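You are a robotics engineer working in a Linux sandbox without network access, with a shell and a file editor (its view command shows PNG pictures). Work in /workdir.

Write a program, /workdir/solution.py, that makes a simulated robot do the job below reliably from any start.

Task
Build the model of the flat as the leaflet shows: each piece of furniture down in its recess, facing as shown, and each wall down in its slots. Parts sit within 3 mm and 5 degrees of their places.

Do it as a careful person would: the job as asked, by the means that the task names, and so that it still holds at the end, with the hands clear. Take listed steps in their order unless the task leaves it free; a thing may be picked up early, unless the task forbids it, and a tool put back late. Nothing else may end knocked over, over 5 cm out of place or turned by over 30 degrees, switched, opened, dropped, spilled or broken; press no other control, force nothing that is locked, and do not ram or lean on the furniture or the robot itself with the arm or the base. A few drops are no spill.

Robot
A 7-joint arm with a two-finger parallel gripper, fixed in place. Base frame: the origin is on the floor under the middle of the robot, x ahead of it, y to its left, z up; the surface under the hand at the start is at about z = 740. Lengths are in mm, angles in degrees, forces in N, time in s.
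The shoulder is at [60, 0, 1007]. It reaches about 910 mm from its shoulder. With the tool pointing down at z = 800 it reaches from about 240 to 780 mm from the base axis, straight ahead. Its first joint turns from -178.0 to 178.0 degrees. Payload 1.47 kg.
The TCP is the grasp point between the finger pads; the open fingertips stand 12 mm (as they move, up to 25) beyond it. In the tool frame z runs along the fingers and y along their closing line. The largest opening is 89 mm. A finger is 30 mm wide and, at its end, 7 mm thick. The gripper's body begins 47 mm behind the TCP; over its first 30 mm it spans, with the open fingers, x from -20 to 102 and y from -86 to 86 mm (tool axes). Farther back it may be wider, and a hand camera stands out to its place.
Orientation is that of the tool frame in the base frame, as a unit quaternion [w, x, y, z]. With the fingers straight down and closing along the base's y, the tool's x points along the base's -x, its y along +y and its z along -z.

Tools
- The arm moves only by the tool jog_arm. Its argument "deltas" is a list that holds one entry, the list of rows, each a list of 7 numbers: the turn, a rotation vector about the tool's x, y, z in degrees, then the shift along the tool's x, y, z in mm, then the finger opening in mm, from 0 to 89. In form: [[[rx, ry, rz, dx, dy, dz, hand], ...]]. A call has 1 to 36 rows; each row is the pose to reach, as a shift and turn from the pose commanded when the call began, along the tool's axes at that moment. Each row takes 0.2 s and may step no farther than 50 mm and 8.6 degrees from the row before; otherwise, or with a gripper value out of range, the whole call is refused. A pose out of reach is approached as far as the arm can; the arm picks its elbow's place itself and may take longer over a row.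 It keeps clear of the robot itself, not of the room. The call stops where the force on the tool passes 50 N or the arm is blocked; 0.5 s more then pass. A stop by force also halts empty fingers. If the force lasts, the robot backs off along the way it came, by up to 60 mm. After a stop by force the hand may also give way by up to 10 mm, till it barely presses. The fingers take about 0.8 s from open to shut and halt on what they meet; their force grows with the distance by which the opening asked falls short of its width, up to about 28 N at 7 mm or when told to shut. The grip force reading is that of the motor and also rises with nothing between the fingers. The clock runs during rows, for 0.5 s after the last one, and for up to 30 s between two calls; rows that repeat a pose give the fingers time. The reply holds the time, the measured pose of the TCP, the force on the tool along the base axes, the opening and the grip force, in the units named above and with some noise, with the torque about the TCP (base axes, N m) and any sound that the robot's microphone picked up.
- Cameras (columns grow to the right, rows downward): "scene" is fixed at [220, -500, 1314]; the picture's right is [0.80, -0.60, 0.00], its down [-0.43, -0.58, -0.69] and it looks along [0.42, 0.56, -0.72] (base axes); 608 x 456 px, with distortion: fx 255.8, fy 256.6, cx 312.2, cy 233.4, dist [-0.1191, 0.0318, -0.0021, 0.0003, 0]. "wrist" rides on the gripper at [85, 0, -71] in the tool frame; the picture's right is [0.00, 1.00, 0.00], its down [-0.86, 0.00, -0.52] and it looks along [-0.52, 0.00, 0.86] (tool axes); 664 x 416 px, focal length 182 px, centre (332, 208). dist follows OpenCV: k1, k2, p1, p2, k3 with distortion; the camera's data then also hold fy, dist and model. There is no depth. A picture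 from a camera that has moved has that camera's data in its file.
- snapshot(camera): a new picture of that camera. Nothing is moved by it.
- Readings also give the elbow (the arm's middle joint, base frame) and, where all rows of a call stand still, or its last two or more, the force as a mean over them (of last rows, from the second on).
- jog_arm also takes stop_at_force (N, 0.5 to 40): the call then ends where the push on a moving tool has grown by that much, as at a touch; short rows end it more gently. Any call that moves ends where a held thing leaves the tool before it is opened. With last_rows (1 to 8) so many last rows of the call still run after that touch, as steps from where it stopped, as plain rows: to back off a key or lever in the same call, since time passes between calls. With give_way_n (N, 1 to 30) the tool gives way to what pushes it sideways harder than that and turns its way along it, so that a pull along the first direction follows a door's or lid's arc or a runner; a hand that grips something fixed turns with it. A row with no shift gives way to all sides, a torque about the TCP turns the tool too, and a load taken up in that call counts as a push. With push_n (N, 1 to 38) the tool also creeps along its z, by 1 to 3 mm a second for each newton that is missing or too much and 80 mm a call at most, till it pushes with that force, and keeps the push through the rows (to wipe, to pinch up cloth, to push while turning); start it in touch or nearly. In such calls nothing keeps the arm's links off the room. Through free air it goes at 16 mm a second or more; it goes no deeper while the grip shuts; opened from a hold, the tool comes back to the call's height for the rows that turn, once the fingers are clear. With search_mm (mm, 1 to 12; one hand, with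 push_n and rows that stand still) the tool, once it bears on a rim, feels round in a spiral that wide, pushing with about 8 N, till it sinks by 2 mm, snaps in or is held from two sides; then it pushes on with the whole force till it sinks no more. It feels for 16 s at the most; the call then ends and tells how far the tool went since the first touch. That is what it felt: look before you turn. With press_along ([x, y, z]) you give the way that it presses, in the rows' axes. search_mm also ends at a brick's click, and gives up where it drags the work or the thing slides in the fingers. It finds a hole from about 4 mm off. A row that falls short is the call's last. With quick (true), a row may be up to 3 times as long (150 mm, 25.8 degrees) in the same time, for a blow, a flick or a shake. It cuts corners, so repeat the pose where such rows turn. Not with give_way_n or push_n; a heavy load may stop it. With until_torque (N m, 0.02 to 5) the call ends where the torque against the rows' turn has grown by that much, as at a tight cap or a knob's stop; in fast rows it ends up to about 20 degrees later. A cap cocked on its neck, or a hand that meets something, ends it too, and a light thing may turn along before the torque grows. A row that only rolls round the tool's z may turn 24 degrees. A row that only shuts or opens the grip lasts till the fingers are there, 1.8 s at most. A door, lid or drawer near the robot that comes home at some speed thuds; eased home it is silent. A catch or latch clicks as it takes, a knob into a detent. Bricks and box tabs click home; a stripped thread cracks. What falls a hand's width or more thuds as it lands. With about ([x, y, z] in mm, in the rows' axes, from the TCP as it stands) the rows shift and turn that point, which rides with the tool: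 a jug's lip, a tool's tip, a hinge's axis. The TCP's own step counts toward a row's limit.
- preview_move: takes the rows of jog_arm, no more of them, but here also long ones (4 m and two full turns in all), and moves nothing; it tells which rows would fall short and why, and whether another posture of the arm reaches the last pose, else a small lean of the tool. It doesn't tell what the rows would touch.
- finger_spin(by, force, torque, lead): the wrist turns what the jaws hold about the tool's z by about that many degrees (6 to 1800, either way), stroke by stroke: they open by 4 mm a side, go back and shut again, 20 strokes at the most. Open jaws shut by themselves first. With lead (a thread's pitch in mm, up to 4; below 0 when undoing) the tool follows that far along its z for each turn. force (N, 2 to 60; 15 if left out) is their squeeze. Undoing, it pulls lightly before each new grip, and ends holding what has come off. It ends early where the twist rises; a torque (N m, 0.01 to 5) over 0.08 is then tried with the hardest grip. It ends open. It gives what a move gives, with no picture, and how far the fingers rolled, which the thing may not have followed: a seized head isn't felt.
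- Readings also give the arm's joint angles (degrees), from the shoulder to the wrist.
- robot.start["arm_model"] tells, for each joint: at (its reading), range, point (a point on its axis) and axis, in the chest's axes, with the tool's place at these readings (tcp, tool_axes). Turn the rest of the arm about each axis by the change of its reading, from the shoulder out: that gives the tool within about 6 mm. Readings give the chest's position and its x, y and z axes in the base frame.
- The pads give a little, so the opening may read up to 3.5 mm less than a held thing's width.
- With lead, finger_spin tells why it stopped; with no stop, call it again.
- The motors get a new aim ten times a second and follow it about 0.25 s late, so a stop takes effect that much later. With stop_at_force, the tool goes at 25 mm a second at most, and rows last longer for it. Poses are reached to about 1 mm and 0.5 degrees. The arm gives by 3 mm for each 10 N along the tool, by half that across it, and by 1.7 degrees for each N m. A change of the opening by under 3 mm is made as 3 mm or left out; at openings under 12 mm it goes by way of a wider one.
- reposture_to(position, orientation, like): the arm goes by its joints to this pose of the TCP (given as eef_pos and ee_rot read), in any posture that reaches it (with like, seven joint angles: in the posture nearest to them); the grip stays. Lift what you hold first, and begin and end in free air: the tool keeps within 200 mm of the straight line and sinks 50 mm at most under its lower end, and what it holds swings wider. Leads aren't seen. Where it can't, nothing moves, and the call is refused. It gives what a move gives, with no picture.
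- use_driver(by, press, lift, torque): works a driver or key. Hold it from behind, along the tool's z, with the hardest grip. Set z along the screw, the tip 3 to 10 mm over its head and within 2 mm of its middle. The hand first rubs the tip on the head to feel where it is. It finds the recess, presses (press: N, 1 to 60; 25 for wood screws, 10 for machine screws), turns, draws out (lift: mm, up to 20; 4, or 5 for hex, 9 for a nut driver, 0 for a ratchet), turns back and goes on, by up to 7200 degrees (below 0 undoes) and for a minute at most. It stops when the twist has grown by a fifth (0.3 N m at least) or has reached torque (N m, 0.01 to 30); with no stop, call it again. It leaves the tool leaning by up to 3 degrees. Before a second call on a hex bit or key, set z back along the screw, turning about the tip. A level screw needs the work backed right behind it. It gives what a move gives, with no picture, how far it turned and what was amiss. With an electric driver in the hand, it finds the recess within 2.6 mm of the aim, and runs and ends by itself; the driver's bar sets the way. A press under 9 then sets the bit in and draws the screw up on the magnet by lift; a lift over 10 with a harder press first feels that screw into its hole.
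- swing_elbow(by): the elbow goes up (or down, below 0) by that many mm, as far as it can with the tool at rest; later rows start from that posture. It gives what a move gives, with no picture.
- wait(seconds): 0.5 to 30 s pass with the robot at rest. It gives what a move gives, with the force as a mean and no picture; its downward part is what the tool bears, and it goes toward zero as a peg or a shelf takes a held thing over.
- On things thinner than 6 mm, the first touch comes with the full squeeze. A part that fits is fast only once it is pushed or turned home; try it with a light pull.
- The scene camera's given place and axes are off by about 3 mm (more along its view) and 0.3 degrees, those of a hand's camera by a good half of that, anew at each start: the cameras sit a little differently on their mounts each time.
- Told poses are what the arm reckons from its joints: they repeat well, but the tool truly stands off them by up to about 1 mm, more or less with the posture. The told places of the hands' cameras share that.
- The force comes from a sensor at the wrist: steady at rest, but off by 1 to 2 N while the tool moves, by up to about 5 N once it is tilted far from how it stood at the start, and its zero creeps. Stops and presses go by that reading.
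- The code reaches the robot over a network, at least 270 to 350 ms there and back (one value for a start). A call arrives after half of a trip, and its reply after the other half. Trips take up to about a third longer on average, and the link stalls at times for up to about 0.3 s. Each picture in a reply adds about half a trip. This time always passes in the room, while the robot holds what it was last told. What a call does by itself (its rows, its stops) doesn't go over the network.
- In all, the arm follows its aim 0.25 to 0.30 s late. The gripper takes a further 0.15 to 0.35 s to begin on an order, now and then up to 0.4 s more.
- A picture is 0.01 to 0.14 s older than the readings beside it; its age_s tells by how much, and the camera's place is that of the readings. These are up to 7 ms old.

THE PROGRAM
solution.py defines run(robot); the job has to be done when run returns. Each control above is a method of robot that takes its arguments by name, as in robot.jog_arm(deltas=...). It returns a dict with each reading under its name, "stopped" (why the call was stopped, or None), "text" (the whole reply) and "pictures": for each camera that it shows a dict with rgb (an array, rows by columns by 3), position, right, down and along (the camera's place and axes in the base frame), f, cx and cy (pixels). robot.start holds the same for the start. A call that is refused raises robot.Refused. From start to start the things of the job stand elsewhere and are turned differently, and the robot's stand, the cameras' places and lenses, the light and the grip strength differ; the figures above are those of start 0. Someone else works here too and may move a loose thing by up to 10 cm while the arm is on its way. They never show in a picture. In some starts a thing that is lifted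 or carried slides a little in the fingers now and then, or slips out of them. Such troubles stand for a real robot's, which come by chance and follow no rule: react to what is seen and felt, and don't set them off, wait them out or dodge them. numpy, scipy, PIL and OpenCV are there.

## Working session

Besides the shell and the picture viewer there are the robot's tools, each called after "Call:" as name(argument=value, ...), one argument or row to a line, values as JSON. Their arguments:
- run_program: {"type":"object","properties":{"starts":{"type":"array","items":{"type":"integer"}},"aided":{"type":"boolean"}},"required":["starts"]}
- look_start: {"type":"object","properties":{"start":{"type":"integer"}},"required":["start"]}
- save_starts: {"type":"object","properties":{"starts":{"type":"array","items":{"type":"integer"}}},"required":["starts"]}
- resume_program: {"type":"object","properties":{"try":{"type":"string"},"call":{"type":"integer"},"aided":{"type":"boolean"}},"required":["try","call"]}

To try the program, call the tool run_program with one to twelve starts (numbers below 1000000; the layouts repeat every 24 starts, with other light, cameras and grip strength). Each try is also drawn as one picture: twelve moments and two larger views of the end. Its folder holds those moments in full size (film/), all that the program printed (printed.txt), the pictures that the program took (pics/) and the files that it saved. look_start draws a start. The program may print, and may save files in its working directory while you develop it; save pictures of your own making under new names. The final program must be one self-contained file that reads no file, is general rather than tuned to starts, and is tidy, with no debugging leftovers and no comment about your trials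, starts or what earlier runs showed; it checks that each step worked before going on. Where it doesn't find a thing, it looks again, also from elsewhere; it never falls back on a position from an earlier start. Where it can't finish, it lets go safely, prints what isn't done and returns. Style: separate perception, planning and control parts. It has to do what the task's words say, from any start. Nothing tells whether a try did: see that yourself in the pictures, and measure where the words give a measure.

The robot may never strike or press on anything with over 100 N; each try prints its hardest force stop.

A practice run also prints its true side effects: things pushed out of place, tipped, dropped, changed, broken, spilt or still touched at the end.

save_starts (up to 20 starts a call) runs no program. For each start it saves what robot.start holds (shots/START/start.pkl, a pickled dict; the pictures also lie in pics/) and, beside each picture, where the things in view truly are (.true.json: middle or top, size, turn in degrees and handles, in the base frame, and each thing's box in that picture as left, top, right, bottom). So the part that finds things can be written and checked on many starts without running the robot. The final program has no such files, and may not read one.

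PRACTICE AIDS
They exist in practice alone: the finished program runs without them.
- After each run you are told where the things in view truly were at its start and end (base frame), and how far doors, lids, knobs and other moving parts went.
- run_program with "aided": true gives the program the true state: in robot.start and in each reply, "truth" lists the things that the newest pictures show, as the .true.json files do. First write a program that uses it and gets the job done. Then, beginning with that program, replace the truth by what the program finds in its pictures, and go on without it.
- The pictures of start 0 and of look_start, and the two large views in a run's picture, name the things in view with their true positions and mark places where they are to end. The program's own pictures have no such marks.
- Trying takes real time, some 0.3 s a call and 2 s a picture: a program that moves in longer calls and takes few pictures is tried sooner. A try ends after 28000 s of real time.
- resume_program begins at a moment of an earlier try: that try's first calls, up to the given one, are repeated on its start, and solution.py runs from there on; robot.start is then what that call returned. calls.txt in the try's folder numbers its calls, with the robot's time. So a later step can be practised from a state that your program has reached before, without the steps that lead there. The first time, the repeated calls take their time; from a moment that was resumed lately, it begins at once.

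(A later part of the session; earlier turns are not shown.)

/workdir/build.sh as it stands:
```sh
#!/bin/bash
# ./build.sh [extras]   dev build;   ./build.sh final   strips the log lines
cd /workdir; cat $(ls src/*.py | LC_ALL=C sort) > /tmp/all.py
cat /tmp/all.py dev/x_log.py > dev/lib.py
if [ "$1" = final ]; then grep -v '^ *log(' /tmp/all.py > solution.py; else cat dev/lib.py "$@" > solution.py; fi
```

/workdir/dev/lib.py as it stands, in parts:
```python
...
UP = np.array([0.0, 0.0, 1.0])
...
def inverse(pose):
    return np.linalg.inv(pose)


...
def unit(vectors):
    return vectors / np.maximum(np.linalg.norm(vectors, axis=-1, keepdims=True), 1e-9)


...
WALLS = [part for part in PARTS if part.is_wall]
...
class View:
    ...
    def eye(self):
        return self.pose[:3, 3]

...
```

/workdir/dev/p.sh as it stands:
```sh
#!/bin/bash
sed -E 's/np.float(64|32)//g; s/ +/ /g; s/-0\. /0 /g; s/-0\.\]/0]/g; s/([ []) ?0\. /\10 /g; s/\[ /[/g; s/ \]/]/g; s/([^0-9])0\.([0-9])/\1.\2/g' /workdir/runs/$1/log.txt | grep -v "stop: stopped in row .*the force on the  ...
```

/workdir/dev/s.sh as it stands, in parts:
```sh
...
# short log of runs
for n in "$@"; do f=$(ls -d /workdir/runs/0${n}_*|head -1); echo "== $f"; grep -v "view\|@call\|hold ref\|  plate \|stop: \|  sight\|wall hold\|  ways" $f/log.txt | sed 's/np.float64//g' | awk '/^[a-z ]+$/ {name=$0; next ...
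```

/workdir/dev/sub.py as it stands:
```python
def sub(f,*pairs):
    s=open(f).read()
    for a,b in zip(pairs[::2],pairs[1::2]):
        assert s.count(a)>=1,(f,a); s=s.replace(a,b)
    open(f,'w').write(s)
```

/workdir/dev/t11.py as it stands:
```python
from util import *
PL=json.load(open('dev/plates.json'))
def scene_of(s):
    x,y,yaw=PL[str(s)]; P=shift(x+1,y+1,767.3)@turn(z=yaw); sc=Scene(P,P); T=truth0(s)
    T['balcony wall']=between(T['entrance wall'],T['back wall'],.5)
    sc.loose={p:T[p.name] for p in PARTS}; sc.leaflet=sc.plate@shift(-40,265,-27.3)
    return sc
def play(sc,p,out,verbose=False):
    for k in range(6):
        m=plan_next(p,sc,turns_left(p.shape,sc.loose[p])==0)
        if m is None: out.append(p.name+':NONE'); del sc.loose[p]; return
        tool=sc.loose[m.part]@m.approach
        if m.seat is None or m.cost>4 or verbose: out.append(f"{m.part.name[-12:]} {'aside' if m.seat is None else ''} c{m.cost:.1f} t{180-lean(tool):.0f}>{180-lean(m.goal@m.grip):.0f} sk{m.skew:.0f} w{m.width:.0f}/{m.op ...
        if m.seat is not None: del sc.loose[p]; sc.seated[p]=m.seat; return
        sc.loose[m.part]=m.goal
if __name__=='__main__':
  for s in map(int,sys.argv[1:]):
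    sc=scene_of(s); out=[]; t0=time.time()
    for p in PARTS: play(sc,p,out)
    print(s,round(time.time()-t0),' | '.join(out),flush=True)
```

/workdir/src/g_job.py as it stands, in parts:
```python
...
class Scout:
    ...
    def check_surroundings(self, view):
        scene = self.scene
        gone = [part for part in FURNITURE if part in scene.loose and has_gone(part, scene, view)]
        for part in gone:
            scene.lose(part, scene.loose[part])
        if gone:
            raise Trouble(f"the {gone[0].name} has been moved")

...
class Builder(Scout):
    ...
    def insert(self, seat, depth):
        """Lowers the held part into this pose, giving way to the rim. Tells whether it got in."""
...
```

View /tmp/a.png

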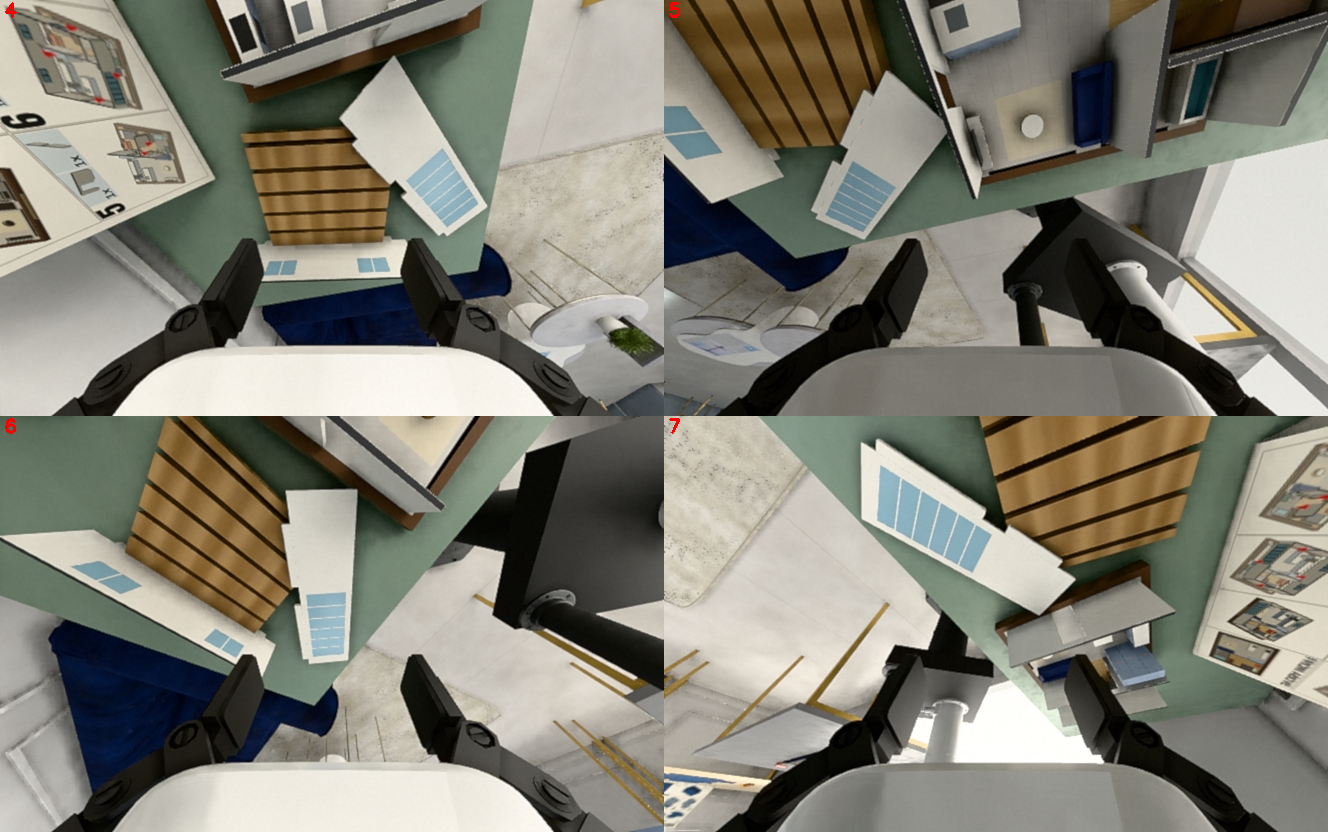

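```bash
cd /workdir && python3 - <<'E'
import sys; sys.path.insert(0,'dev')
from sub import sub
sub('dev/t11.py',"""    return sc
def play""","""    a,b=T['short inner wall'],T['back wall']; y=unit((a-b)[:3,3]); sc.rack=np.eye(4); sc.rack[:3]=np.c_[np.cross(y,UP),y,UP,(a+b)[:3,3]/2]
    sc.racked={p:inverse(sc.rack)@T[p.name] for p in WALLS}
    return sc
def play""")
E
./build.sh dev/x_rec.py; (python3 dev/t11.py $(seq 0 11) > /tmp/o1 2>&1 &) ; python3 dev/t11.py $(seq 12 23) > /tmp/o2 2>&1; sleep 20; cat /tmp/o1 /tmp/o2 | cut -c1-330
```

```text
0 2 
1 3 washstand aside c6.1 t25>25 sk0 w20/38 | back wall  c9.0 t20>20 sk0 w6/24
2 2 larder  c4.6 t20>20 sk0 w70/88
3 2 
4 2 
5 2 
6 2 
7 3 bathtub aside c6.2 t15>15 sk0 w66/84
8 2 
9 12 larder aside c2.9 t0>0 sk0 w24/42 | chen counter aside c13.2 t50>50 sk25 w24/62 | sofa  c5.4 t10>10 sk0 w34/42 | washstand aside c9.8 t40>40 sk0 w34/46
10 3 chen counter aside c3.3 t8>0 sk8 w24/48
11 2 
12 2 sofa  c5.0 t10>10 sk0 w34/42
13 2 
14 2 
15 1 
16 2 
17 2 bathtub aside c8.3 t40>40 sk0 w66/84
18 2 
19 2 
20 2 tchen island  c4.2 t20>20 sk0 w32/50
21 1 
22 2 
23 2 
```

Call:
run_program(
  starts=[57,59,61,63,65,67,69,71,73,75,77,79],
)

```text
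start 57: the program ran to its end; ended at 1236 s after 662 calls; force stops 0; side effects: none; picture: runs/043_start57/film.png
truly, at the start (base frame, mm): model sofa middle [459.0, -404.0, 757.0], turned -11.0 degrees; model coffee table middle [388.0, -496.0, 751.0], turned -120.0 degrees; model tv unit middle [564.0, -518.0, 765.0], turned -39.0 degrees; model bed middle [567.0, -359.0, 760.0], turned -100.0 degrees; model bathtub middle [544.0, -286.0, 754.0], turned 166.0 degrees; model washstand middle [819.0, -303.0, 760.0], turned -149.0 degrees; model desk middle [543.0, -432.0, 765.0], turned 17.0 degrees; model kitchen island middle [749.0, -105.0, 761.0], turned 93.0 degrees; model kitchen counter middle [806.0, -405.0, 761.0], turned 29.0 degrees; model larder middle [674.0, -350.0, 783.0], turned 124.0 degrees; model wardrobe middle [456.0, -490.0, 781.0], turned -34.0 degrees; model long inner wall middle [658.0, 229.0, 798.0], turned 18.0 degrees; model short inner wall middle [670.0, 191.0, 798.0], turned 18.0 degrees; model entrance wall middle [632.0, 305.0, 798.0], turned 18.0 degrees; model side wall middle [645.0, 267.0, 798.0], turned 18.0 degrees; model back wall middle [607.0, 381.0, 798.0], turned 18.0 degrees
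truly, at the end (base frame, mm): model sofa middle [499.0, -60.0, 778.0], turned 180.0 degrees; model coffee table middle [499.0, 15.0, 773.0], turned 60.0 degrees; model tv unit middle [494.0, 87.0, 786.0], turned 0.0 degrees; model bed middle [643.0, -172.0, 781.0], turned -90.0 degrees; model bathtub middle [486.0, -180.0, 775.0], turned 180.0 degrees; model washstand middle [463.0, -110.0, 781.0], turned 90.0 degrees; model desk middle [672.0, -112.0, 786.0], turned -90.0 degrees; model kitchen island middle [608.0, 55.0, 782.0], turned 90.0 degrees; model kitchen counter middle [671.0, 34.0, 782.0], turned -90.0 degrees; model larder middle [648.0, -65.0, 804.0], turned 180.0 degrees; model wardrobe middle [548.0, -169.0, 802.0], turned 90.0 degrees; model long inner wall middle [568.0, -85.0, 805.0], turned 0.0 degrees; model short inner wall middle [528.0, -144.0, 805.0], turned -90.0 degrees; model entrance wall middle [568.0, 103.0, 805.0], turned 0.0 degrees; model side wall middle [568.0, -203.0, 805.0], turned 0.0 degrees; model back wall middle [691.0, -51.0, 805.0], turned -90.0 degrees
The flat is built.

start 59: the program ran to its end; ended at 1360 s after 733 calls; force stops 0; side effects: none; picture: runs/043_start59/film.png
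truly, at the start (base frame, mm): model sofa middle [449.0, -194.0, 757.0], turned 115.0 degrees; model coffee table middle [615.0, -261.0, 751.0], turned -157.0 degrees; model tv unit middle [577.0, -132.0, 765.0], turned 53.0 degrees; model bed middle [709.0, -188.0, 760.0], turned 52.0 degrees; model bathtub middle [361.0, -277.0, 754.0], turned 92.0 degrees; model washstand middle [403.0, -386.0, 760.0], turned 116.0 degrees; model desk middle [717.0, -62.0, 765.0], turned 3.0 degrees; model kitchen island middle [686.0, -362.0, 761.0], turned 7.0 degrees; model kitchen counter middle [363.0, -160.0, 761.0], turned 84.0 degrees; model larder middle [527.0, -403.0, 783.0], turned 80.0 degrees; model wardrobe middle [452.0, -322.0, 781.0], turned -127.0 degrees; model long inner wall middle [506.0, 398.0, 798.0], turned -2.0 degrees; model short inner wall middle [504.0, 358.0, 798.0], turned -2.0 degrees; model entrance wall middle [508.0, 478.0, 798.0], turned -2.0 degrees; model side wall middle [507.0, 438.0, 798.0], turned -2.0 degrees; model back wall middle [510.0, 558.0, 798.0], turned -2.0 degrees
truly, at the end (base frame, mm): model sofa middle [449.0, 90.0, 778.0], turned 180.0 degrees; model coffee table middle [448.0, 164.0, 773.0], turned -127.0 degrees; model tv unit middle [443.0, 237.0, 786.0], turned 0.0 degrees; model bed middle [593.0, -22.0, 781.0], turned -90.0 degrees; model bathtub middle [437.0, -30.0, 775.0], turned 0.0 degrees; model washstand middle [413.0, 40.0, 781.0], turned 90.0 degrees; model desk middle [622.0, 38.0, 786.0], turned -90.0 degrees; model kitchen island middle [558.0, 205.0, 782.0], turned 90.0 degrees; model kitchen counter middle [621.0, 185.0, 782.0], turned -90.0 degrees; model larder middle [598.0, 85.0, 804.0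], turned 180.0 degrees; model wardrobe middle [498.0, -19.0, 802.0], turned 90.0 degrees; model long inner wall middle [518.0, 65.0, 805.0], turned 0.0 degrees; model short inner wall middle [478.0, 6.0, 805.0], turned -90.0 degrees; model entrance wall middle [518.0, 253.0, 805.0], turned 0.0 degrees; model side wall middle [518.0, -53.0, 805.0], turned 180.0 degrees; model back wall middle [641.0, 100.0, 805.0], turned -90.0 degrees
The flat is built.

start 61: the program ran to its end; ended at 1312 s after 716 calls; force stops 0; side effects: none; picture: runs/043_start61/film.png
truly, at the start (base frame, mm): model sofa middle [371.0, 109.0, 757.0], turned 133.0 degrees; model coffee table middle [621.0, 65.0, 751.0], turned 51.0 degrees; model tv unit middle [482.0, 133.0, 765.0], turned 47.0 degrees; model bed middle [773.0, 310.0, 760.0], turned 144.0 degrees; model bathtub middle [784.0, 67.0, 754.0], turned -146.0 degrees; model washstand middle [597.0, -86.0, 760.0], turned 4.0 degrees; model desk middle [770.0, 167.0, 765.0], turned 22.0 degrees; model kitchen island middle [537.0, 222.0, 761.0], turned -138.0 degrees; model kitchen counter middle [689.0, 124.0, 761.0], turned 157.0 degrees; model larder middle [617.0, 219.0, 783.0], turned -114.0 degrees; model wardrobe middle [571.0, 96.0, 781.0], turned 14.0 degrees; model long inner wall middle [165.0, 567.0, 798.0], turned 53.0 degrees; model short inner wall middle [197.0, 543.0, 798.0], turned 53.0 degrees; model entrance wall middle [100.0, 614.0, 798.0], turned 53.0 degrees; model side wall middle [133.0, 590.0, 798.0], turned 53.0 degrees; model back wall middle [36.0, 662.0, 798.0], turned 53.0 degrees
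truly, at the end (base frame, mm): model sofa middle [325.0, 311.0, 778.0], turned -135.0 degrees; model coffee table middle [271.0, 363.0, 773.0], turned 51.0 degrees; model tv unit middle [217.0, 410.0, 786.0], turned 45.0 degrees; model bed middle [506.0, 332.0, 781.0], turned -45.0 degrees; model bathtub middle [400.0, 216.0, 775.0], turned 45.0 degrees; model washstand middle [334.0, 250.0, 781.0], turned 135.0 degrees; model desk middle [484.0, 396.0, 786.0], turned -45.0 degrees; model kitchen island middle [321.0, 468.0, 782.0], turned 135.0 degrees; model kitchen counter middle [379.0, 500.0, 782.0], turned -45.0 degrees; model larder middle [434.0, 412.0, 804.0], turned -135.0 degrees; model wardrobe middle [436.0, 268.0, 802.0], turned 135.0 degrees; model long inner wall middle [391.0, 341.0, 805.0], turned 45.0 degrees; model short inner wall middle [404.0, 272.0, 805.0], turned -45.0 degrees; model entrance wall middle [258.0, 474.0, 805.0], turned 45.0 degrees; model side wall middle [475.0, 258.0, 805.0], turned 45.0 degrees; model back wall middle [454.0, 453.0, 805.0], turned 135.0 degrees
The flat is built.

start 63: the program ran to its end; ended at 931 s after 506 calls; force stops 0; side effects: none; picture: runs/043_start63/film.png
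truly, at the start (base frame, mm): model sofa middle [683.0, 265.0, 757.0], turned 126.0 degrees; model coffee table middle [433.0, 189.0, 751.0], turned 67.0 degrees; model tv unit middle [538.0, 48.0, 765.0], turned 42.0 degrees; model bed middle [736.0, 60.0, 760.0], turned -163.0 degrees; model bathtub middle [541.0, 130.0, 754.0], turned -160.0 degrees; model washstand middle [623.0, 393.0, 760.0], turned -153.0 degrees; model desk middle [720.0, 175.0, 765.0], turned 2.0 degrees; model kitchen island middle [255.0, 280.0, 761.0], turned -44.0 degrees; model kitchen counter middle [624.0, 223.0, 761.0], turned -26.0 degrees; model larder middle [539.0, 515.0, 783.0], turned 151.0 degrees; model wardrobe middle [513.0, 271.0, 781.0], turned 4.0 degrees; model long inner wall middle [184.0, 648.0, 798.0], turned 53.0 degrees; model short inner wall middle [216.0, 623.0, 798.0], turned 53.0 degrees; model entrance wall middle [120.0, 696.0, 798.0], turned 53.0 degrees; model side wall middle [152.0, 672.0, 798.0], turned 53.0 degrees; model back wall middle [57.0, 745.0, 798.0], turned 53.0 degrees
truly, at the end (base frame, mm): model sofa middle [325.0, 382.0, 778.0], turned -135.0 degrees; model coffee table middle [271.0, 434.0, 773.0], turned 68.0 degrees; model tv unit middle [217.0, 481.0, 786.0], turned 45.0 degrees; model bed middle [506.0, 404.0, 781.0], turned -45.0 degrees; model bathtub middle [401.0, 287.0, 775.0], turned -135.0 degrees; model washstand middle [335.0, 320.0, 781.0], turned 135.0 degrees; model desk middle [484.0, 467.0, 786.0], turned -45.0 degrees; model kitchen island middle [321.0, 540.0, 782.0], turned 135.0 degrees; model kitchen counter middle [379.0, 570.0, 782.0], turned -45.0 degrees; model larder middle [434.0, 484.0, 804.0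], turned -135.0 degrees; model wardrobe middle [437.0, 339.0, 802.0], turned 135.0 degrees; model long inner wall middle [391.0, 412.0, 805.0], turned 45.0 degrees; model short inner wall middle [405.0, 342.0, 805.0], turned -45.0 degrees; model entrance wall middle [258.0, 545.0, 805.0], turned 45.0 degrees; model side wall middle [475.0, 329.0, 805.0], turned -135.0 degrees; model back wall middle [453.0, 524.0, 805.0], turned -45.0 degrees
The flat is built.

start 65: the program ran to its end; ended at 1088 s after 587 calls; force stops 0; side effects: none; picture: runs/043_start65/film.png
truly, at the start (base frame, mm): model sofa middle [729.0, 167.0, 757.0], turned 126.0 degrees; model coffee table middle [583.0, 417.0, 751.0], turned -7.0 degrees; model tv unit middle [700.0, -69.0, 765.0], turned 104.0 degrees; model bed middle [536.0, 20.0, 760.0], turned -89.0 degrees; model bathtub middle [891.0, 155.0, 754.0], turned -97.0 degrees; model washstand middle [781.0, 60.0, 760.0], turned 72.0 degrees; model desk middle [610.0, -110.0, 765.0], turned -98.0 degrees; model kitchen island middle [591.0, 203.0, 761.0], turned 41.0 degrees; model kitchen counter middle [661.0, 336.0, 761.0], turned 136.0 degrees; model larder middle [756.0, 255.0, 783.0], turned 93.0 degrees; model wardrobe middle [710.0, 32.0, 781.0], turned -53.0 degrees; model long inner wall middle [244.0, 559.0, 798.0], turned 56.0 degrees; model short inner wall middle [277.0, 537.0, 798.0], turned 56.0 degrees; model entrance wall middle [178.0, 604.0, 798.0], turned 56.0 degrees; model side wall middle [211.0, 582.0, 798.0], turned 56.0 degrees; model back wall middle [112.0, 649.0, 798.0], turned 56.0 degrees
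truly, at the end (base frame, mm): model sofa middle [361.0, 275.0, 778.0], turned -135.0 degrees; model coffee table middle [307.0, 328.0, 773.0], turned 23.0 degrees; model tv unit middle [252.0, 375.0, 786.0], turned 45.0 degrees; model bed middle [541.0, 298.0, 781.0], turned -45.0 degrees; model bathtub middle [436.0, 181.0, 775.0], turned -135.0 degrees; model washstand middle [370.0, 214.0, 781.0], turned 135.0 degrees; model desk middle [519.0, 360.0, 786.0], turned -45.0 degrees; model kitchen island middle [356.0, 433.0, 782.0], turned 135.0 degrees; model kitchen counter middle [415.0, 464.0, 782.0], turned -45.0 degrees; model larder middle [469.0, 377.0, 804.0], turned -135.0 degrees; model wardrobe middle [472.0, 233.0, 802.0], turned 135.0 degrees; model long inner wall middle [427.0, 306.0, 805.0], turned 45.0 degrees; model short inner wall middle [440.0, 236.0, 805.0], turned -45.0 degrees; model entrance wall middle [293.0, 439.0, 805.0], turned 45.0 degrees; model side wall middle [510.0, 223.0, 805.0], turned 45.0 degrees; model back wall middle [489.0, 418.0, 805.0], turned -45.0 degrees
The flat is built.

start 67: the program ran to its end; ended at 1125 s after 582 calls; force stops 0; side effects: none; picture: runs/043_start67/film.png
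truly, at the start (base frame, mm): model sofa middle [407.0, -179.0, 757.0], turned 8.0 degrees; model coffee table middle [378.0, -493.0, 751.0], turned -105.0 degrees; model tv unit middle [289.0, -173.0, 765.0], turned -72.0 degrees; model bed middle [368.0, -288.0, 760.0], turned 42.0 degrees; model bathtub middle [310.0, -449.0, 754.0], turned 109.0 degrees; model washstand middle [499.0, -453.0, 760.0], turned 57.0 degrees; model desk middle [713.0, -249.0, 765.0], turned 35.0 degrees; model kitchen island middle [516.0, -188.0, 761.0], turned -152.0 degrees; model kitchen counter middle [563.0, -339.0, 761.0], turned 61.0 degrees; model larder middle [597.0, -217.0, 783.0], turned -85.0 degrees; model wardrobe middle [475.0, -304.0, 781.0], turned 99.0 degrees; model long inner wall middle [541.0, 337.0, 798.0], turned -3.0 degrees; model short inner wall middle [538.0, 298.0, 798.0], turned -3.0 degrees; model entrance wall middle [545.0, 417.0, 798.0], turned -3.0 degrees; model side wall middle [543.0, 377.0, 798.0], turned -3.0 degrees; model back wall middle [550.0, 497.0, 798.0], turned -3.0 degrees
truly, at the end (base frame, mm): model sofa middle [399.0, 40.0, 778.0], turned 180.0 degrees; model coffee table middle [398.0, 115.0, 773.0], turned 75.0 degrees; model tv unit middle [393.0, 187.0, 786.0], turned 0.0 degrees; model bed middle [543.0, -72.0, 781.0], turned -90.0 degrees; model bathtub middle [386.0, -80.0, 775.0], turned -180.0 degrees; model washstand middle [363.0, -10.0, 781.0], turned 90.0 degrees; model desk middle [572.0, -12.0, 786.0], turned -90.0 degrees; model kitchen island middle [508.0, 155.0, 782.0], turned 90.0 degrees; model kitchen counter middle [571.0, 135.0, 782.0], turned -90.0 degrees; model larder middle [548.0, 35.0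, 804.0], turned -180.0 degrees; model wardrobe middle [448.0, -69.0, 802.0], turned 90.0 degrees; model long inner wall middle [468.0, 15.0, 805.0], turned 0.0 degrees; model short inner wall middle [428.0, -44.0, 805.0], turned -90.0 degrees; model entrance wall middle [469.0, 203.0, 805.0], turned 0.0 degrees; model side wall middle [468.0, -103.0, 805.0], turned 0.0 degrees; model back wall middle [591.0, 50.0, 805.0], turned -90.0 degrees
The flat is built.

start 69: the program ran to its end; ended at 1509 s after 784 calls; force stops 0; side effects: none; picture: runs/043_start69/film.png
truly, at the start (base frame, mm): model sofa middle [431.0, 92.0, 757.0], turned 117.0 degrees; model coffee table middle [742.0, 214.0, 751.0], turned 154.0 degrees; model tv unit middle [683.0, -36.0, 765.0], turned -52.0 degrees; model bed middle [713.0, 281.0, 760.0], turned -51.0 degrees; model bathtub middle [562.0, 52.0, 754.0], turned 120.0 degrees; model washstand middle [720.0, 79.0, 760.0], turned -82.0 degrees; model desk middle [534.0, 151.0, 765.0], turned -178.0 degrees; model kitchen island middle [593.0, 235.0, 761.0], turned 166.0 degrees; model kitchen counter middle [798.0, 144.0, 761.0], turned -132.0 degrees; model larder middle [749.0, 397.0, 783.0], turned 44.0 degrees; model wardrobe middle [604.0, 433.0, 781.0], turned 170.0 degrees; model long inner wall middle [218.0, 627.0, 798.0], turned 64.0 degrees; model short inner wall middle [254.0, 610.0, 798.0], turned 64.0 degrees; model entrance wall middle [146.0, 662.0, 798.0], turned 64.0 degrees; model side wall middle [182.0, 645.0, 798.0], turned 64.0 degrees; model back wall middle [74.0, 697.0, 798.0], turned 64.0 degrees
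truly, at the end (base frame, mm): model sofa middle [325.0, 310.0, 778.0], turned -135.0 degrees; model coffee table middle [270.0, 363.0, 773.0], turned 154.0 degrees; model tv unit middle [217.0, 411.0, 786.0], turned 45.0 degrees; model bed middle [506.0, 333.0, 781.0], turned -45.0 degrees; model bathtub middle [401.0, 217.0, 775.0], turned -135.0 degrees; model washstand middle [335.0, 250.0, 781.0], turned 135.0 degrees; model desk middle [484.0, 396.0, 786.0], turned -45.0 degrees; model kitchen island middle [320.0, 469.0, 782.0], turned 135.0 degrees; model kitchen counter middle [379.0, 500.0, 782.0], turned -45.0 degrees; model larder middle [434.0, 413.0, 804.0], turned -135.0 degrees; model wardrobe middle [436.0, 268.0, 802.0], turned 135.0 degrees; model long inner wall middle [391.0, 341.0, 805.0], turned 45.0 degrees; model short inner wall middle [404.0, 272.0, 805.0], turned -45.0 degrees; model entrance wall middle [258.0, 474.0, 805.0], turned 45.0 degrees; model side wall middle [474.0, 258.0, 805.0], turned 45.0 degrees; model back wall middle [453.0, 454.0, 805.0], turned 135.0 degrees
The flat is built.

start 71: the program ran to its end; ended at 986 s after 533 calls; force stops 0; side effects: none; picture: runs/043_start71/film.png
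truly, at the start (base frame, mm): model sofa middle [645.0, 4.0, 757.0], turned 92.0 degrees; model coffee table middle [544.0, -428.0, 751.0], turned -38.0 degrees; model tv unit middle [387.0, -229.0, 765.0], turned 70.0 degrees; model bed middle [365.0, -314.0, 760.0], turned -93.0 degrees; model bathtub middle [457.0, -461.0, 754.0], turned 163.0 degrees; model washstand middle [334.0, -153.0, 760.0], turned -173.0 degrees; model desk middle [715.0, -374.0, 765.0], turned -74.0 degrees; model kitchen island middle [549.0, -283.0, 761.0], turned 75.0 degrees; model kitchen counter middle [462.0, -297.0, 761.0], turned -81.0 degrees; model larder middle [530.0, -177.0, 783.0], turned -57.0 degrees; model wardrobe middle [668.0, -207.0, 781.0], turned -68.0 degrees; model long inner wall middle [459.0, 319.0, 798.0], turned -12.0 degrees; model short inner wall middle [451.0, 280.0, 798.0], turned -12.0 degrees; model entrance wall middle [477.0, 397.0, 798.0], turned -12.0 degrees; model side wall middle [468.0, 358.0, 798.0], turned -12.0 degrees; model back wall middle [494.0, 475.0, 798.0], turned -12.0 degrees
truly, at the end (base frame, mm): model sofa middle [399.0, 40.0, 778.0], turned -180.0 degrees; model coffee table middle [398.0, 114.0, 773.0], turned -155.0 degrees; model tv unit middle [393.0, 187.0, 786.0], turned 0.0 degrees; model bed middle [543.0, -72.0, 781.0], turned -90.0 degrees; model bathtub middle [386.0, -80.0, 775.0], turned 0.0 degrees; model washstand middle [363.0, -10.0, 781.0], turned 90.0 degrees; model desk middle [572.0, -12.0, 786.0], turned -90.0 degrees; model kitchen island middle [508.0, 155.0, 782.0], turned 90.0 degrees; model kitchen counter middle [571.0, 135.0, 782.0], turned -90.0 degrees; model larder middle [549.0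, 35.0, 804.0], turned 180.0 degrees; model wardrobe middle [448.0, -69.0, 802.0], turned 90.0 degrees; model long inner wall middle [468.0, 15.0, 805.0], turned 0.0 degrees; model short inner wall middle [428.0, -44.0, 805.0], turned -90.0 degrees; model entrance wall middle [468.0, 203.0, 805.0], turned 0.0 degrees; model side wall middle [469.0, -103.0, 805.0], turned 180.0 degrees; model back wall middle [591.0, 50.0, 805.0], turned -90.0 degrees
The flat is built.

start 73: the program ran to its end; ended at 1179 s after 630 calls; force stops 0; side effects: none; picture: runs/043_start73/film.png
truly, at the start (base frame, mm): model sofa middle [305.0, 166.0, 757.0], turned 152.0 degrees; model coffee table middle [682.0, 117.0, 751.0], turned -157.0 degrees; model tv unit middle [441.0, 130.0, 765.0], turned -102.0 degrees; model bed middle [609.0, 36.0, 760.0], turned -16.0 degrees; model bathtub middle [510.0, -22.0, 754.0], turned 83.0 degrees; model washstand middle [699.0, 443.0, 760.0], turned -161.0 degrees; model desk middle [552.0, 138.0, 765.0], turned -121.0 degrees; model kitchen island middle [512.0, 270.0, 761.0], turned -145.0 degrees; model kitchen counter middle [709.0, 274.0, 761.0], turned -128.0 degrees; model larder middle [489.0, 513.0, 783.0], turned 91.0 degrees; model wardrobe middle [595.0, 324.0, 781.0], turned -170.0 degrees; model long inner wall middle [187.0, 651.0, 798.0], turned 33.0 degrees; model short inner wall middle [209.0, 618.0, 798.0], turned 33.0 degrees; model entrance wall middle [144.0, 719.0, 798.0], turned 33.0 degrees; model side wall middle [165.0, 685.0, 798.0], turned 33.0 degrees; model back wall middle [100.0, 786.0, 798.0], turned 33.0 degrees
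truly, at the end (base frame, mm): model sofa middle [289.0, 346.0, 778.0], turned -135.0 degrees; model coffee table middle [235.0, 398.0, 773.0], turned 23.0 degrees; model tv unit middle [181.0, 445.0, 786.0], turned 45.0 degrees; model bed middle [471.0, 368.0, 781.0], turned -45.0 degrees; model bathtub middle [365.0, 252.0, 775.0], turned -135.0 degrees; model washstand middle [299.0, 285.0, 781.0], turned 135.0 degrees; model desk middle [449.0, 431.0, 786.0], turned -45.0 degrees; model kitchen island middle [285.0, 505.0, 782.0], turned 135.0 degrees; model kitchen counter middle [344.0, 534.0, 782.0], turned -45.0 degrees; model larder middle [399.0, 448.0, 804.0], turned -135.0 degrees; model wardrobe middle [402.0, 303.0, 802.0], turned 135.0 degrees; model long inner wall middle [356.0, 377.0, 805.0], turned 45.0 degrees; model short inner wall middle [369.0, 307.0, 805.0], turned -45.0 degrees; model entrance wall middle [223.0, 509.0, 805.0], turned 45.0 degrees; model side wall middle [440.0, 294.0, 805.0], turned -135.0 degrees; model back wall middle [418.0, 489.0, 805.0], turned -45.0 degrees
The flat is built.

start 75: the program ran to its end; ended at 1017 s after 538 calls; force stops 0; side effects: none; picture: runs/043_start75/film.png
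truly, at the start (base frame, mm): model sofa middle [390.0, -229.0, 757.0], turned 12.0 degrees; model coffee table middle [599.0, -449.0, 751.0], turned 95.0 degrees; model tv unit middle [403.0, -502.0, 765.0], turned 164.0 degrees; model bed middle [304.0, -493.0, 760.0], turned 60.0 degrees; model bathtub middle [460.0, -375.0, 754.0], turned -9.0 degrees; model washstand middle [625.0, -250.0, 760.0], turned 107.0 degrees; model desk middle [364.0, -401.0, 765.0], turned -114.0 degrees; model kitchen island middle [523.0, -248.0, 761.0], turned 153.0 degrees; model kitchen counter middle [292.0, -319.0, 761.0], turned -74.0 degrees; model larder middle [606.0, -378.0, 783.0], turned 14.0 degrees; model wardrobe middle [693.0, -322.0, 781.0], turned -64.0 degrees; model long inner wall middle [488.0, 270.0, 798.0], turned 2.0 degrees; model short inner wall middle [489.0, 230.0, 798.0], turned 2.0 degrees; model entrance wall middle [486.0, 350.0, 798.0], turned 2.0 degrees; model side wall middle [487.0, 310.0, 798.0], turned 2.0 degrees; model back wall middle [483.0, 430.0, 798.0], turned 2.0 degrees
truly, at the end (base frame, mm): model sofa middle [399.0, -10.0, 778.0], turned 180.0 degrees; model coffee table middle [398.0, 65.0, 773.0], turned -85.0 degrees; model tv unit middle [393.0, 137.0, 786.0], turned 0.0 degrees; model bed middle [543.0, -122.0, 781.0], turned -90.0 degrees; model bathtub middle [386.0, -130.0, 775.0], turned 180.0 degrees; model washstand middle [363.0, -60.0, 781.0], turned 90.0 degrees; model desk middle [572.0, -62.0, 786.0], turned -90.0 degrees; model kitchen island middle [508.0, 105.0, 782.0], turned 90.0 degrees; model kitchen counter middle [571.0, 85.0, 782.0], turned -90.0 degrees; model larder middle [548.0, -15.0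, 804.0], turned 180.0 degrees; model wardrobe middle [448.0, -119.0, 802.0], turned 90.0 degrees; model long inner wall middle [468.0, -35.0, 805.0], turned 0.0 degrees; model short inner wall middle [428.0, -94.0, 805.0], turned -90.0 degrees; model entrance wall middle [468.0, 153.0, 805.0], turned 0.0 degrees; model side wall middle [468.0, -153.0, 805.0], turned -180.0 degrees; model back wall middle [591.0, 0.0, 805.0], turned -90.0 degrees
The flat is built.

start 77: the program ran to its end; ended at 1032 s after 572 calls; force stops 0; side effects: none; picture: runs/043_start77/film.png
truly, at the start (base frame, mm): model sofa middle [370.0, -189.0, 757.0], turned -113.0 degrees; model coffee table middle [278.0, -143.0, 751.0], turned 141.0 degrees; model tv unit middle [295.0, -18.0, 765.0], turned -101.0 degrees; model bed middle [475.0, -324.0, 760.0], turned -83.0 degrees; model bathtub middle [498.0, -236.0, 754.0], turned -153.0 degrees; model washstand middle [303.0, -333.0, 760.0], turned 21.0 degrees; model desk middle [626.0, -413.0, 765.0], turned -39.0 degrees; model kitchen island middle [496.0, -167.0, 761.0], turned 3.0 degrees; model kitchen counter middle [652.0, -257.0, 761.0], turned -147.0 degrees; model larder middle [444.0, -504.0, 783.0], turned -150.0 degrees; model wardrobe middle [342.0, -427.0, 781.0], turned -55.0 degrees; model long inner wall middle [515.0, 339.0, 798.0], turned 18.0 degrees; model short inner wall middle [527.0, 301.0, 798.0], turned 18.0 degrees; model entrance wall middle [490.0, 415.0, 798.0], turned 18.0 degrees; model side wall middle [502.0, 377.0, 798.0], turned 18.0 degrees; model back wall middle [466.0, 491.0, 798.0], turned 18.0 degrees
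truly, at the end (base frame, mm): model sofa middle [399.0, 40.0, 778.0], turned -180.0 degrees; model coffee table middle [399.0, 115.0, 773.0], turned 141.0 degrees; model tv unit middle [393.0, 187.0, 786.0], turned 0.0 degrees; model bed middle [543.0, -72.0, 781.0], turned -90.0 degrees; model bathtub middle [386.0, -80.0, 775.0], turned 180.0 degrees; model kitchen island middle [508.0, 155.0, 782.0], turned 90.0 degrees; model kitchen counter middle [571.0, 135.0, 782.0], turned -90.0 degrees; model larder middle [548.0, 35.0, 804.0], turned -180.0 degrees; model wardrobe middle [448.0, -69.0, 802.0], turned 90.0 degrees; model long inner wall middle [468.0, 15.0, 805.0], turned 0.0 degrees; model short inner wall middle [428.0, -44.0, 805.0], turned -90.0 degrees; model entrance wall middle [469.0, 203.0, 805.0], turned 0.0 degrees; model side wall middle [468.0, -103.0, 805.0], turned 0.0 degrees; model back wall middle [591.0, 49.0, 805.0], turned 90.0 degrees; model balcony wall middle [345.0, 50.0, 805.0], turned -90.0 degrees; model base middle [468.0, 50.0, 753.0], turned -90.0 degrees
The flat is built.

start 79: the program ran to its end; ended at 1289 s after 673 calls; force stops 0; side effects: none; picture: runs/043_start79/film.png
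truly, at the start (base frame, mm): model sofa middle [510.0, 95.0, 757.0], turned 24.0 degrees; model coffee table middle [746.0, 130.0, 751.0], turned 104.0 degrees; model tv unit middle [704.0, 71.0, 765.0], turned -162.0 degrees; model bed middle [614.0, 164.0, 760.0], turned 42.0 degrees; model bathtub middle [824.0, -20.0, 754.0], turned 83.0 degrees; model washstand middle [718.0, 343.0, 760.0], turned -19.0 degrees; model desk middle [758.0, 14.0, 765.0], turned 59.0 degrees; model kitchen island middle [372.0, 168.0, 761.0], turned -31.0 degrees; model kitchen counter middle [819.0, 245.0, 761.0], turned -153.0 degrees; model larder middle [697.0, 247.0, 783.0], turned -81.0 degrees; model wardrobe middle [792.0, 72.0, 781.0], turned -123.0 degrees; model long inner wall middle [256.0, 576.0, 798.0], turned 48.0 degrees; model short inner wall middle [286.0, 550.0, 798.0], turned 48.0 degrees; model entrance wall middle [196.0, 629.0, 798.0], turned 48.0 degrees; model side wall middle [226.0, 603.0, 798.0], turned 48.0 degrees; model back wall middle [137.0, 682.0, 798.0], turned 48.0 degrees
truly, at the end (base frame, mm): model sofa middle [396.0, 311.0, 778.0], turned -135.0 degrees; model coffee table middle [341.0, 363.0, 773.0], turned -75.0 degrees; model tv unit middle [287.0, 410.0, 786.0], turned 45.0 degrees; model bed middle [577.0, 333.0, 781.0], turned -45.0 degrees; model bathtub middle [471.0, 216.0, 775.0], turned -135.0 degrees; model washstand middle [406.0, 250.0, 781.0], turned 135.0 degrees; model desk middle [554.0, 396.0, 786.0], turned -45.0 degrees; model kitchen island middle [391.0, 469.0, 782.0], turned 135.0 degrees; model kitchen counter middle [451.0, 499.0, 782.0], turned -45.0 degrees; model larder middle [504.0, 413.0, 804.0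], turned -135.0 degrees; model wardrobe middle [507.0, 268.0, 802.0], turned 135.0 degrees; model long inner wall middle [462.0, 342.0, 805.0], turned 45.0 degrees; model short inner wall middle [476.0, 271.0, 805.0], turned -45.0 degrees; model entrance wall middle [329.0, 475.0, 805.0], turned 45.0 degrees; model side wall middle [546.0, 258.0, 805.0], turned 45.0 degrees; model back wall middle [524.0, 453.0, 805.0], turned -45.0 degrees
The flat is built.
```

```bash
cd /workdir; cp -r src /tmp/src_043; for s in 57 59 61 63 65 67 69 71 73 75 77 79; do f=runs/043_start$s/log.txt; echo "== $s $(grep -A1 '^balcony wall' $f | tail -1 | cut -c1-60) | cpu $(grep '@call' $f | tail -1 | awk '{print $4, $6}')"; grep "TROUBLE\|SLID\|aside\|fallen" $f | sed 's/TROUBLE the //; s/  move //; s/ *SLID.*/slid/; s/ *fallen.*/F/; s/doesn.t sit well in the fingers/slid!/; s/isn.t where it was/gone/; s/isn.t quite where it was/off/; s/has been moved/moved/' | tr '\n' ';' | cut -c1-700; echo; done
```

```text
== 57   seated 0.2 0.9 0.85 4747 up 0.4 0.92 | cpu 111 1323
larder aside 2.8;kitchen counter aside 13.2;slid;slid;washstand aside 10.6;part slipped out of the fingers;F;F;long inner wall slid!;long inner wall slid!;

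== 59   seated 1.1 0.86 0.78 4838 up 0.5 0.86 | cpu 128 1423
slid;slid;part slipped out of the fingers;F;F;wardrobe aside 2.8;wardrobe aside 2.6;wardrobe aside 2.8;part slipped out of the fingers;F;F;wardrobe aside 2.8;slid;side wall met something on its way down;side wall met something on its way down;entrance wall slid!;part slipped out of the fingers;

== 61   seated 0.5 0.81 0.83 4591 up -0.1 0.87 | cpu 117 1439
slid;part slipped out of the fingers;F;F;washstand aside 9.1;washstand gone;F;F;slid;back wall slid!;back wall slid!;

== 63   seated 0.3 0.88 0.82 4892 up -1.1 0.91 | cpu 79 1039

== 65   seated 0.3 0.76 0.83 4541 up 0.3 0.81 | cpu 85 1163
slid;bathtub aside 8.4;entrance wall slid!;F;F;F;F;

== 67   seated 0.6 0.85 0.81 4719 up -0.8 0.89 | cpu 114 1198
kitchen counter moved;F;F;

== 69   seated 0.2 0.75 0.78 4844 up 0.3 0.77 | cpu 154 1556
kitchen island moved;slid;slid;part slipped out of the fingers;short inner wall met something on its way down;short inner wall met something on its way down;side wall met something on its way down;side wall met something on its way down;part slipped out of the fingers;back wall slid!;back wall isn't down in its place;back wall aside 1.8;F;F;F;F;F;F;F;F;

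== 71   seated 0.1 0.9 0.84 4707 up 0.2 0.92 | cpu 83 1089
coffee table moved;

== 73   seated 1.1 0.85 0.78 4926 up 0.4 0.86 | cpu 106 1243
part slipped out of the fingers;F;F;kitchen counter aside 5.1;kitchen island moved;kitchen counter aside 7.2;slid;slid;washstand aside 9.8;plate gone;

== 75   seated 0.3 0.84 0.76 4868 up 0.4 0.85 | cpu 88 1073
part slipped out of the fingers;F;F;

== 77   seated 0.9 0.79 0.79 5002 up 0.1 0.83 | cpu 88 1108
bathtub moved;F;F;

== 79   seated 0.8 0.81 0.81 4853 up -0.6 0.86 | cpu 153 1354
slid;part slipped out of the fingers;F;F;F;F;F;F;slid;part slipped out of the fingers;F;F;bathtub aside 6.3;slid;part slipped out of the fingers;entrance wall slid!;F;F;
```

```bash
cd /workdir && c() { grep -v "view\|@call\|hold ref\|  sight" | sed 's/np.float64//g; s/stopped in row/row/; s/the force on the tool changed by as much as was asked; the commanded pose now lies on the r.* \[/force [/' | cut -c1-150; }; awk '/^side wall/{p=1} /^balcony wall/{p=0} p' runs/043_start59/log.txt | c | head -64; echo ======; awk '/^short inner wall/{p=1} /^entrance wall/{p=0} p' runs/043_start69/log.txt | c | head -40
```

```text
side wall
  move side wall seat 2.0
  grip 5.9 of 6.0 [0.15 0.   0.08] tilt 0.11 [-24.    0.  104.6]
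  wall hold 0.13 0.94
  wall hold -3.41 0.83
  plate [-0.07 -0.17 -0.04 -0.41 -0.38  0.14] 311 1.0
    stop: row 4: force [ 0.1  0.  -0.8]
TROUBLE the side wall met something on its way down
side wall
  wall hold -3.51 0.83
  plate [-0.04 -0.11 -0.01 -0.05 -0.   -0.09] 317 0.98
    stop: row 4: force [ 0.1 -0.2 -0.6]
TROUBLE the side wall met something on its way down
side wall
    stop: row 7: force [ 0.  -0.1 -0.3]
  rack 0 8.4 [ 0.  -0.1 -0.3]
side wall
  in rack [ 0.    0.    0.11 -2.8  -0.06 -0.  ] 0.97 0.88
  found again side wall [ -0.01  -0.    -1.8  503.75 437.28 748.13]
  move side wall seat 2.0
  grip 5.9 of 6.0 [ 0.22 -0.14  0.06] tilt 0.11 [-24.    0.   94.6]
  wall hold -0.02 0.98
  wall hold 0.11 0.98
  plate [-0.09 -0.12  0.02 -0.04 -0.02 -0.17] 303 0.99
  wall hold 0.16 0.98
  plate [-0.02 -0.02  0.09  0.21  0.5   0.08] 178 1.0
    stop: row 18: force [-0.6  0.1  1.3]
  insert -0.6 [-0.02  0.15  0.   -0.75 -0.18 -0.7 ] [-0.61  0.16  2.14]
  seated 0.5 0.95 0.9 3156 up 1.0 0.93
entrance wall
  move entrance wall seat 0.9
  grip 5.9 of 6.0 [-0.05 -0.05  0.14] tilt 0.26 [  1.3   0.  104.6]
  wall hold -0.3 1.0
  wall hold 5.32 1.0
TROUBLE the entrance wall doesn't sit well in the fingers
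entrance wall
    stop: row 7: force [-0.2  0.  -0.8]
  rack 0 6.9 [-0.2  0.  -0.8]
entrance wall
  in rack [-0.    0.    0.01 -0.59 -0.53  0.  ] 0.77 0.91
  found again entrance wall [ -0.01  -0.    -1.92 507.4  477.4  748.12]
  move entrance wall seat 0.9
  grip 5.9 of 6.0 [ 0.13 -0.39 -0.03] tilt 0.23 [  1.3   0.  104.6]
  wall hold 0.25 0.99
  wall hold 0.98 1.0
  plate [-0.02 -0.16 -0.03  0.56  0.1   0.28] 169 0.99
  wall hold 1.59 0.95
  plate [ 0.02  0.05  0.07 -0.25  0.17  0.46] 154 0.99
    stop: row 18: force [ 0.  -0.4  0.6]
  insert -1.1 [-0.04  0.03  0.12  0.3   0.15 -1.05] [-0.17 -0.22  1.25]
  seated 0.5 0.69 0.98 2723 up 5.2 0.7
side wall
  seated 0.6 0.92 0.76 4008 up 0.5 0.92
entrance wall
  seated 0.3 0.72 0.92 3518 up 0.5 0.73
======
short inner wall
  move short inner wall seat 3.2
  grip 5.5 of 6.0 [ 0.03 -0.18 -0.32] tilt 0.23 [-24.    0.  104.6]
    stop: row 5: the held thing left the tool; the commanded pose is now the measured one [-0.1  0.  -0.4]
TROUBLE the part slipped out of the fingers
short inner wall
  in rack [ -0.    -0.     0.06 -31.97   1.15   0.  ] 0.78 0.93
  found again short inner wall [ -0.02  -0.02  64.39 237.84 581.3  747.38]
  move short inner wall seat 3.2
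  grip 5.5 of 6.0 [ 0.23 -0.2  -0.16] tilt 0.11 [-24.    0.   94.6]
  wall hold -0.25 0.92
  wall hold 0.44 0.8
  plate [-0.01  0.1  -0.03 -0.46 -0.86  0.11] 293 0.98
    stop: row 9: force [ 0.1 -0.6  0.2]
TROUBLE the short inner wall met something on its way down
short inner wall
  wall hold 0.06 0.8
  plate [-0.04  0.06  0.   -0.19  0.01  0.22] 301 0.97
    stop: row 9: force [ 0.  -0.7  0.4]
TROUBLE the short inner wall met something on its way down
short inner wall
    stop: row 7: force [0.2 0.4 0.3]
  rack 0 6.6 [0.2 0.4 0.3]
short inner wall
  in rack [ 0.    0.    0.02 -2.85 -0.14 -0.  ] 0.82 0.92
  found again short inner wall [ -0.02  -0.02  64.43 236.81 578.73 747.38]
  move short inner wall seat 3.2
  grip 5.5 of 6.0 [ 0.03 -0.22 -0.39] tilt 0.0 [-24.    0.  104.6]
  wall hold -0.05 0.95
  wall hold 0.11 0.97
  plate [ 0.01  0.01 -0.02  0.03 -0.12  0.09] 330 0.93
  wall hold 0.15 1.0
  plate [-0.04  0.08  0.02  0.1   0.22 -0.15] 191 0.99
    stop: row 18: force [ 0.  -0.2 -0.2]
  insert 0.4 [ 0.02 -0.33  0.08  0.42  0.98  0.52] [-0.21 -0.12  0.69]
  seated 1.1 0.81 0.91 1379 up 4.1 0.78
side wall
  move side wall seat 2.0
  grip 6.0 of 6.0 [-0.06 -0.19 -0.41] tilt 0.0 [-24.    0.  104.6]
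  wall hold -0.16 0.98
```

```bash
cd /workdir && cat src/f_control.py
```

```text
# ======================================================================================
# Control
# ======================================================================================

class Trouble(Exception):
    """A step didn't work."""


class Arm:
    """The arm's controls, in terms of poses in the base frame."""

    def __init__(self, robot):
        self.robot = robot
        self.mount, self.offsets, self.settled = np.eye(4), [], True
        self._note(robot.start)
        self.aim, self.ask = self.pose, self.opening

    def _note(self, reply):
        w, x, y, z = reply["ee_rot"]
        self.pose = shift(*reply["eef_pos"])
        self.pose[:3, :3] = Rotation.from_quat([x, y, z, w]).as_matrix()
        self.opening, self.joints = reply["opening"], np.array(reply["joint angles"], float)
        self.force = np.array(reply.get("mean force", reply["force"]), float)
        self.stopped, self.text = reply["stopped"], reply["text"]
        log("    stop:", self.stopped[:110], self.force) if self.stopped else None
        if self.stopped and "left the tool" in self.stopped:
            self.aim = self.pose
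            raise Trouble("the part slipped out of the fingers")

    def _aim_after_stop(self, path):
        """A touch leaves the aim on the path, as far along as the tool got."""
        if "row's line" not in self.text:
            return self.pose
        fine = [pose for a, b in zip(path, path[1:]) for pose in [a] + line(a, b, 0.1, 0.1)]
        return min(fine, key=lambda pose: np.linalg.norm((pose - self.pose)[:3, 3]))

    def follow(self, poses, **guards):
        """Runs through closely spaced poses. Tells whether it got to the last one."""
        self.settled = True
        for first in range(0, len(poses), 18):
            path = poses[first:first + 18]
            rows = [[*map(float, untwist(inverse(self.aim) @ pose)), float(self.ask)] for pose in path]
            self._note(self.robot.jog_arm(deltas=[rows], **guards))
            if self.stopped:
                self.aim = self._aim_after_stop([self.aim] + path)
                return False
            self.aim = path[-1]
        return True

    def go(self, goal, step=30.0, **guards):
        return self.follow(line(self.aim, goal, step, 6.0) + [goal], **guards)

    def lower(self, goal, step=5.0, force=4):
        """Goes gently, and stops at a touch."""
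        return self.go(goal, step, stop_at_force=force)

    def rest(self, rows=2):
        return self.follow([self.aim] * rows)

    def set_opening(self, opening):
        opening = float(np.clip(opening, 0, WIDEST))
        if opening != self.ask or abs(opening - self.opening) > 3:
            self.ask = opening
            self.rest(3)

    def reposture(self, goal):
        """Goes to the pose by the joints, elbow up."""
        x, y, z, w = map(float, Rotation.from_matrix(goal[:3, :3]).as_quat())
        self.settled = False
        try:
            self._note(self.robot.reposture_to(
                position=[float(v) for v in goal[:3, 3]], orientation=[w, x, y, z],
                like=[float(angle) for angle in posture(goal, -50)]))
        except self.robot.Refused:
            return self._swing(goal)
        self.aim = self.pose if self.stopped else goal
        return not self.stopped

    def _swing(self, goal):
        """Takes the way that the joints would take, in short straight steps."""
        log("  swing by rows")
        stops = [self.aim, *map(tool_at, np.linspace(self.joints, posture(goal, -50), 12)[1:-1]), goal]
        return self.follow([pose for a, b in zip(stops, stops[1:]) for pose in line(a, b, 30, 6)] + [goal])

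    def look(self, camera="wrist"):
        if not self.settled:
            self.rest(1)
        picture = self.robot.snapshot(camera=camera)["pictures"][camera]
        if camera == "scene":
            return View(picture)
        return self._wrist_view(picture)

    def _wrist_view(self, picture):
        """The camera's told place is tied to the hand's, so that both tell of the same room."""
        self.offsets.append(np.array(picture["position"]) - carry(self.pose, CAMERA[:3, 3]))
        view = View(dict(picture, position=picture["position"] - np.median(self.offsets, axis=0)))
        view.put_on_hand(self.opening, self.mount)
        return view
```

```bash
cd /workdir && c() { grep -v "@call\|hold ref\|  sight" | sed 's/np.float64//g; s/stopped in row/row/; s/the force on the tool changed by as much as was asked; the commanded pose now lies on the r.* \[/force [/' | cut -c1-150; }; grep -B22 -A32 "back wall isn't down" runs/043_start69/log.txt | c; echo ======; grep -B8 -A12 "plate isn't where" runs/043_start73/log.txt | c
```

```text
  view 172
  view 173
  wall hold -0.56 1.0
  view 174
  wall hold 0.02 1.0
  plate [-0.01  0.02 -0.04 -0.15  0.    0.02] 18 0.94
  view 175
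  wall hold 0.43 1.0
  plate [-0.    0.03 -0.02 -0.12  0.42  0.04] 55 0.55
    stop: row 12: force [ 0.2 -0.8 -0.2]
  insert 10.1 [-0.07  0.33  0.09 -0.55  0.49  9.94] [-0.33 -0.56  0.86]
  press 9.7 [ 0.75 -0.69  3.1 ]
    stop: row 7: force [ 0.4 -0.2  0.2]
  insert 7.3 [-0.11  0.44  0.09  0.05  0.34  7.1 ] [-0.13  0.04  1.26]
  press 7.5 [ 0.7  -0.77  4.  ]
  view 176
  seated 0.2 0.4 0.72 4037 up 13.5 0.87
  view 177
  view 178
  view 179
  seated 1.3 0.53 0.77 10151 up 12.8 0.88
TROUBLE the back wall isn't down in its place
back wall
  move back wall aside 1.8
  grip 6.0 of 6.0 [ 0.53 -0.33  0.39] tilt 2.15 [-19.5   0.   94.6]
  view 180
    stop: row 9: force [ 0.6 -0.6  0.4]
  rack 0 0.0 [ 0.6 -0.6  0.4]
  view 181
  view 182
  view 183
kitchen counter
  seated 1.6 0.84 0.85 3628 up 1.9 0.85
kitchen island
  seated 0.8 0.93 0.93 3189 up 2.0 0.93
tv unit
  seated 0.9 0.69 0.72 1282 up 2.4 0.69
coffee table
  seated 0.3 1.0 0.94 1090 up 0.5 1.0
sofa
  seated 1.2 0.51 0.76 2381 up 0.5 0.49
  view 184
  view 185
  view 186
  seated 1.0 0.51 0.75 10056 up -0.5 0.54
   fallen 0.54 0.76 0.49 3
   fallen 0.54 0.76 0.49 3
desk
  seated 0.9 0.76 0.76 859 up 0.9 0.79
washstand
  seated 0.9 0.79 0.27 752 up 0.9 0.78
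bathtub
======
  view 163
  wall hold -0.25 1.0
  view 164
  wall hold 1.32 0.96
  plate [-0.    0.02 -0.06 -0.66  0.    0.03] 18 0.83
  view 165
  wall hold 1.57 0.98
  plate [-0.01  0.03 -0.13 -0.52  0.51  0.11] 68 0.56
TROUBLE the plate isn't where it was
back wall
  view 166
  wall hold 1.21 0.98
  plate [-0.    0.01 -0.03 -0.18  0.    0.01] 17 0.82
  view 167
  wall hold 1.51 0.98
  plate [-0.01  0.02 -0.15 -0.4   0.72  0.04] 69 0.74
  insert -0.4 [-0.06 -0.19  0.16  0.39  0.7  -0.04] [-0.4  -1.93  5.97]
  view 168
  seated 1.3 0.9 0.77 3889 up 10.9 0.51
  view 169
  view 170
```

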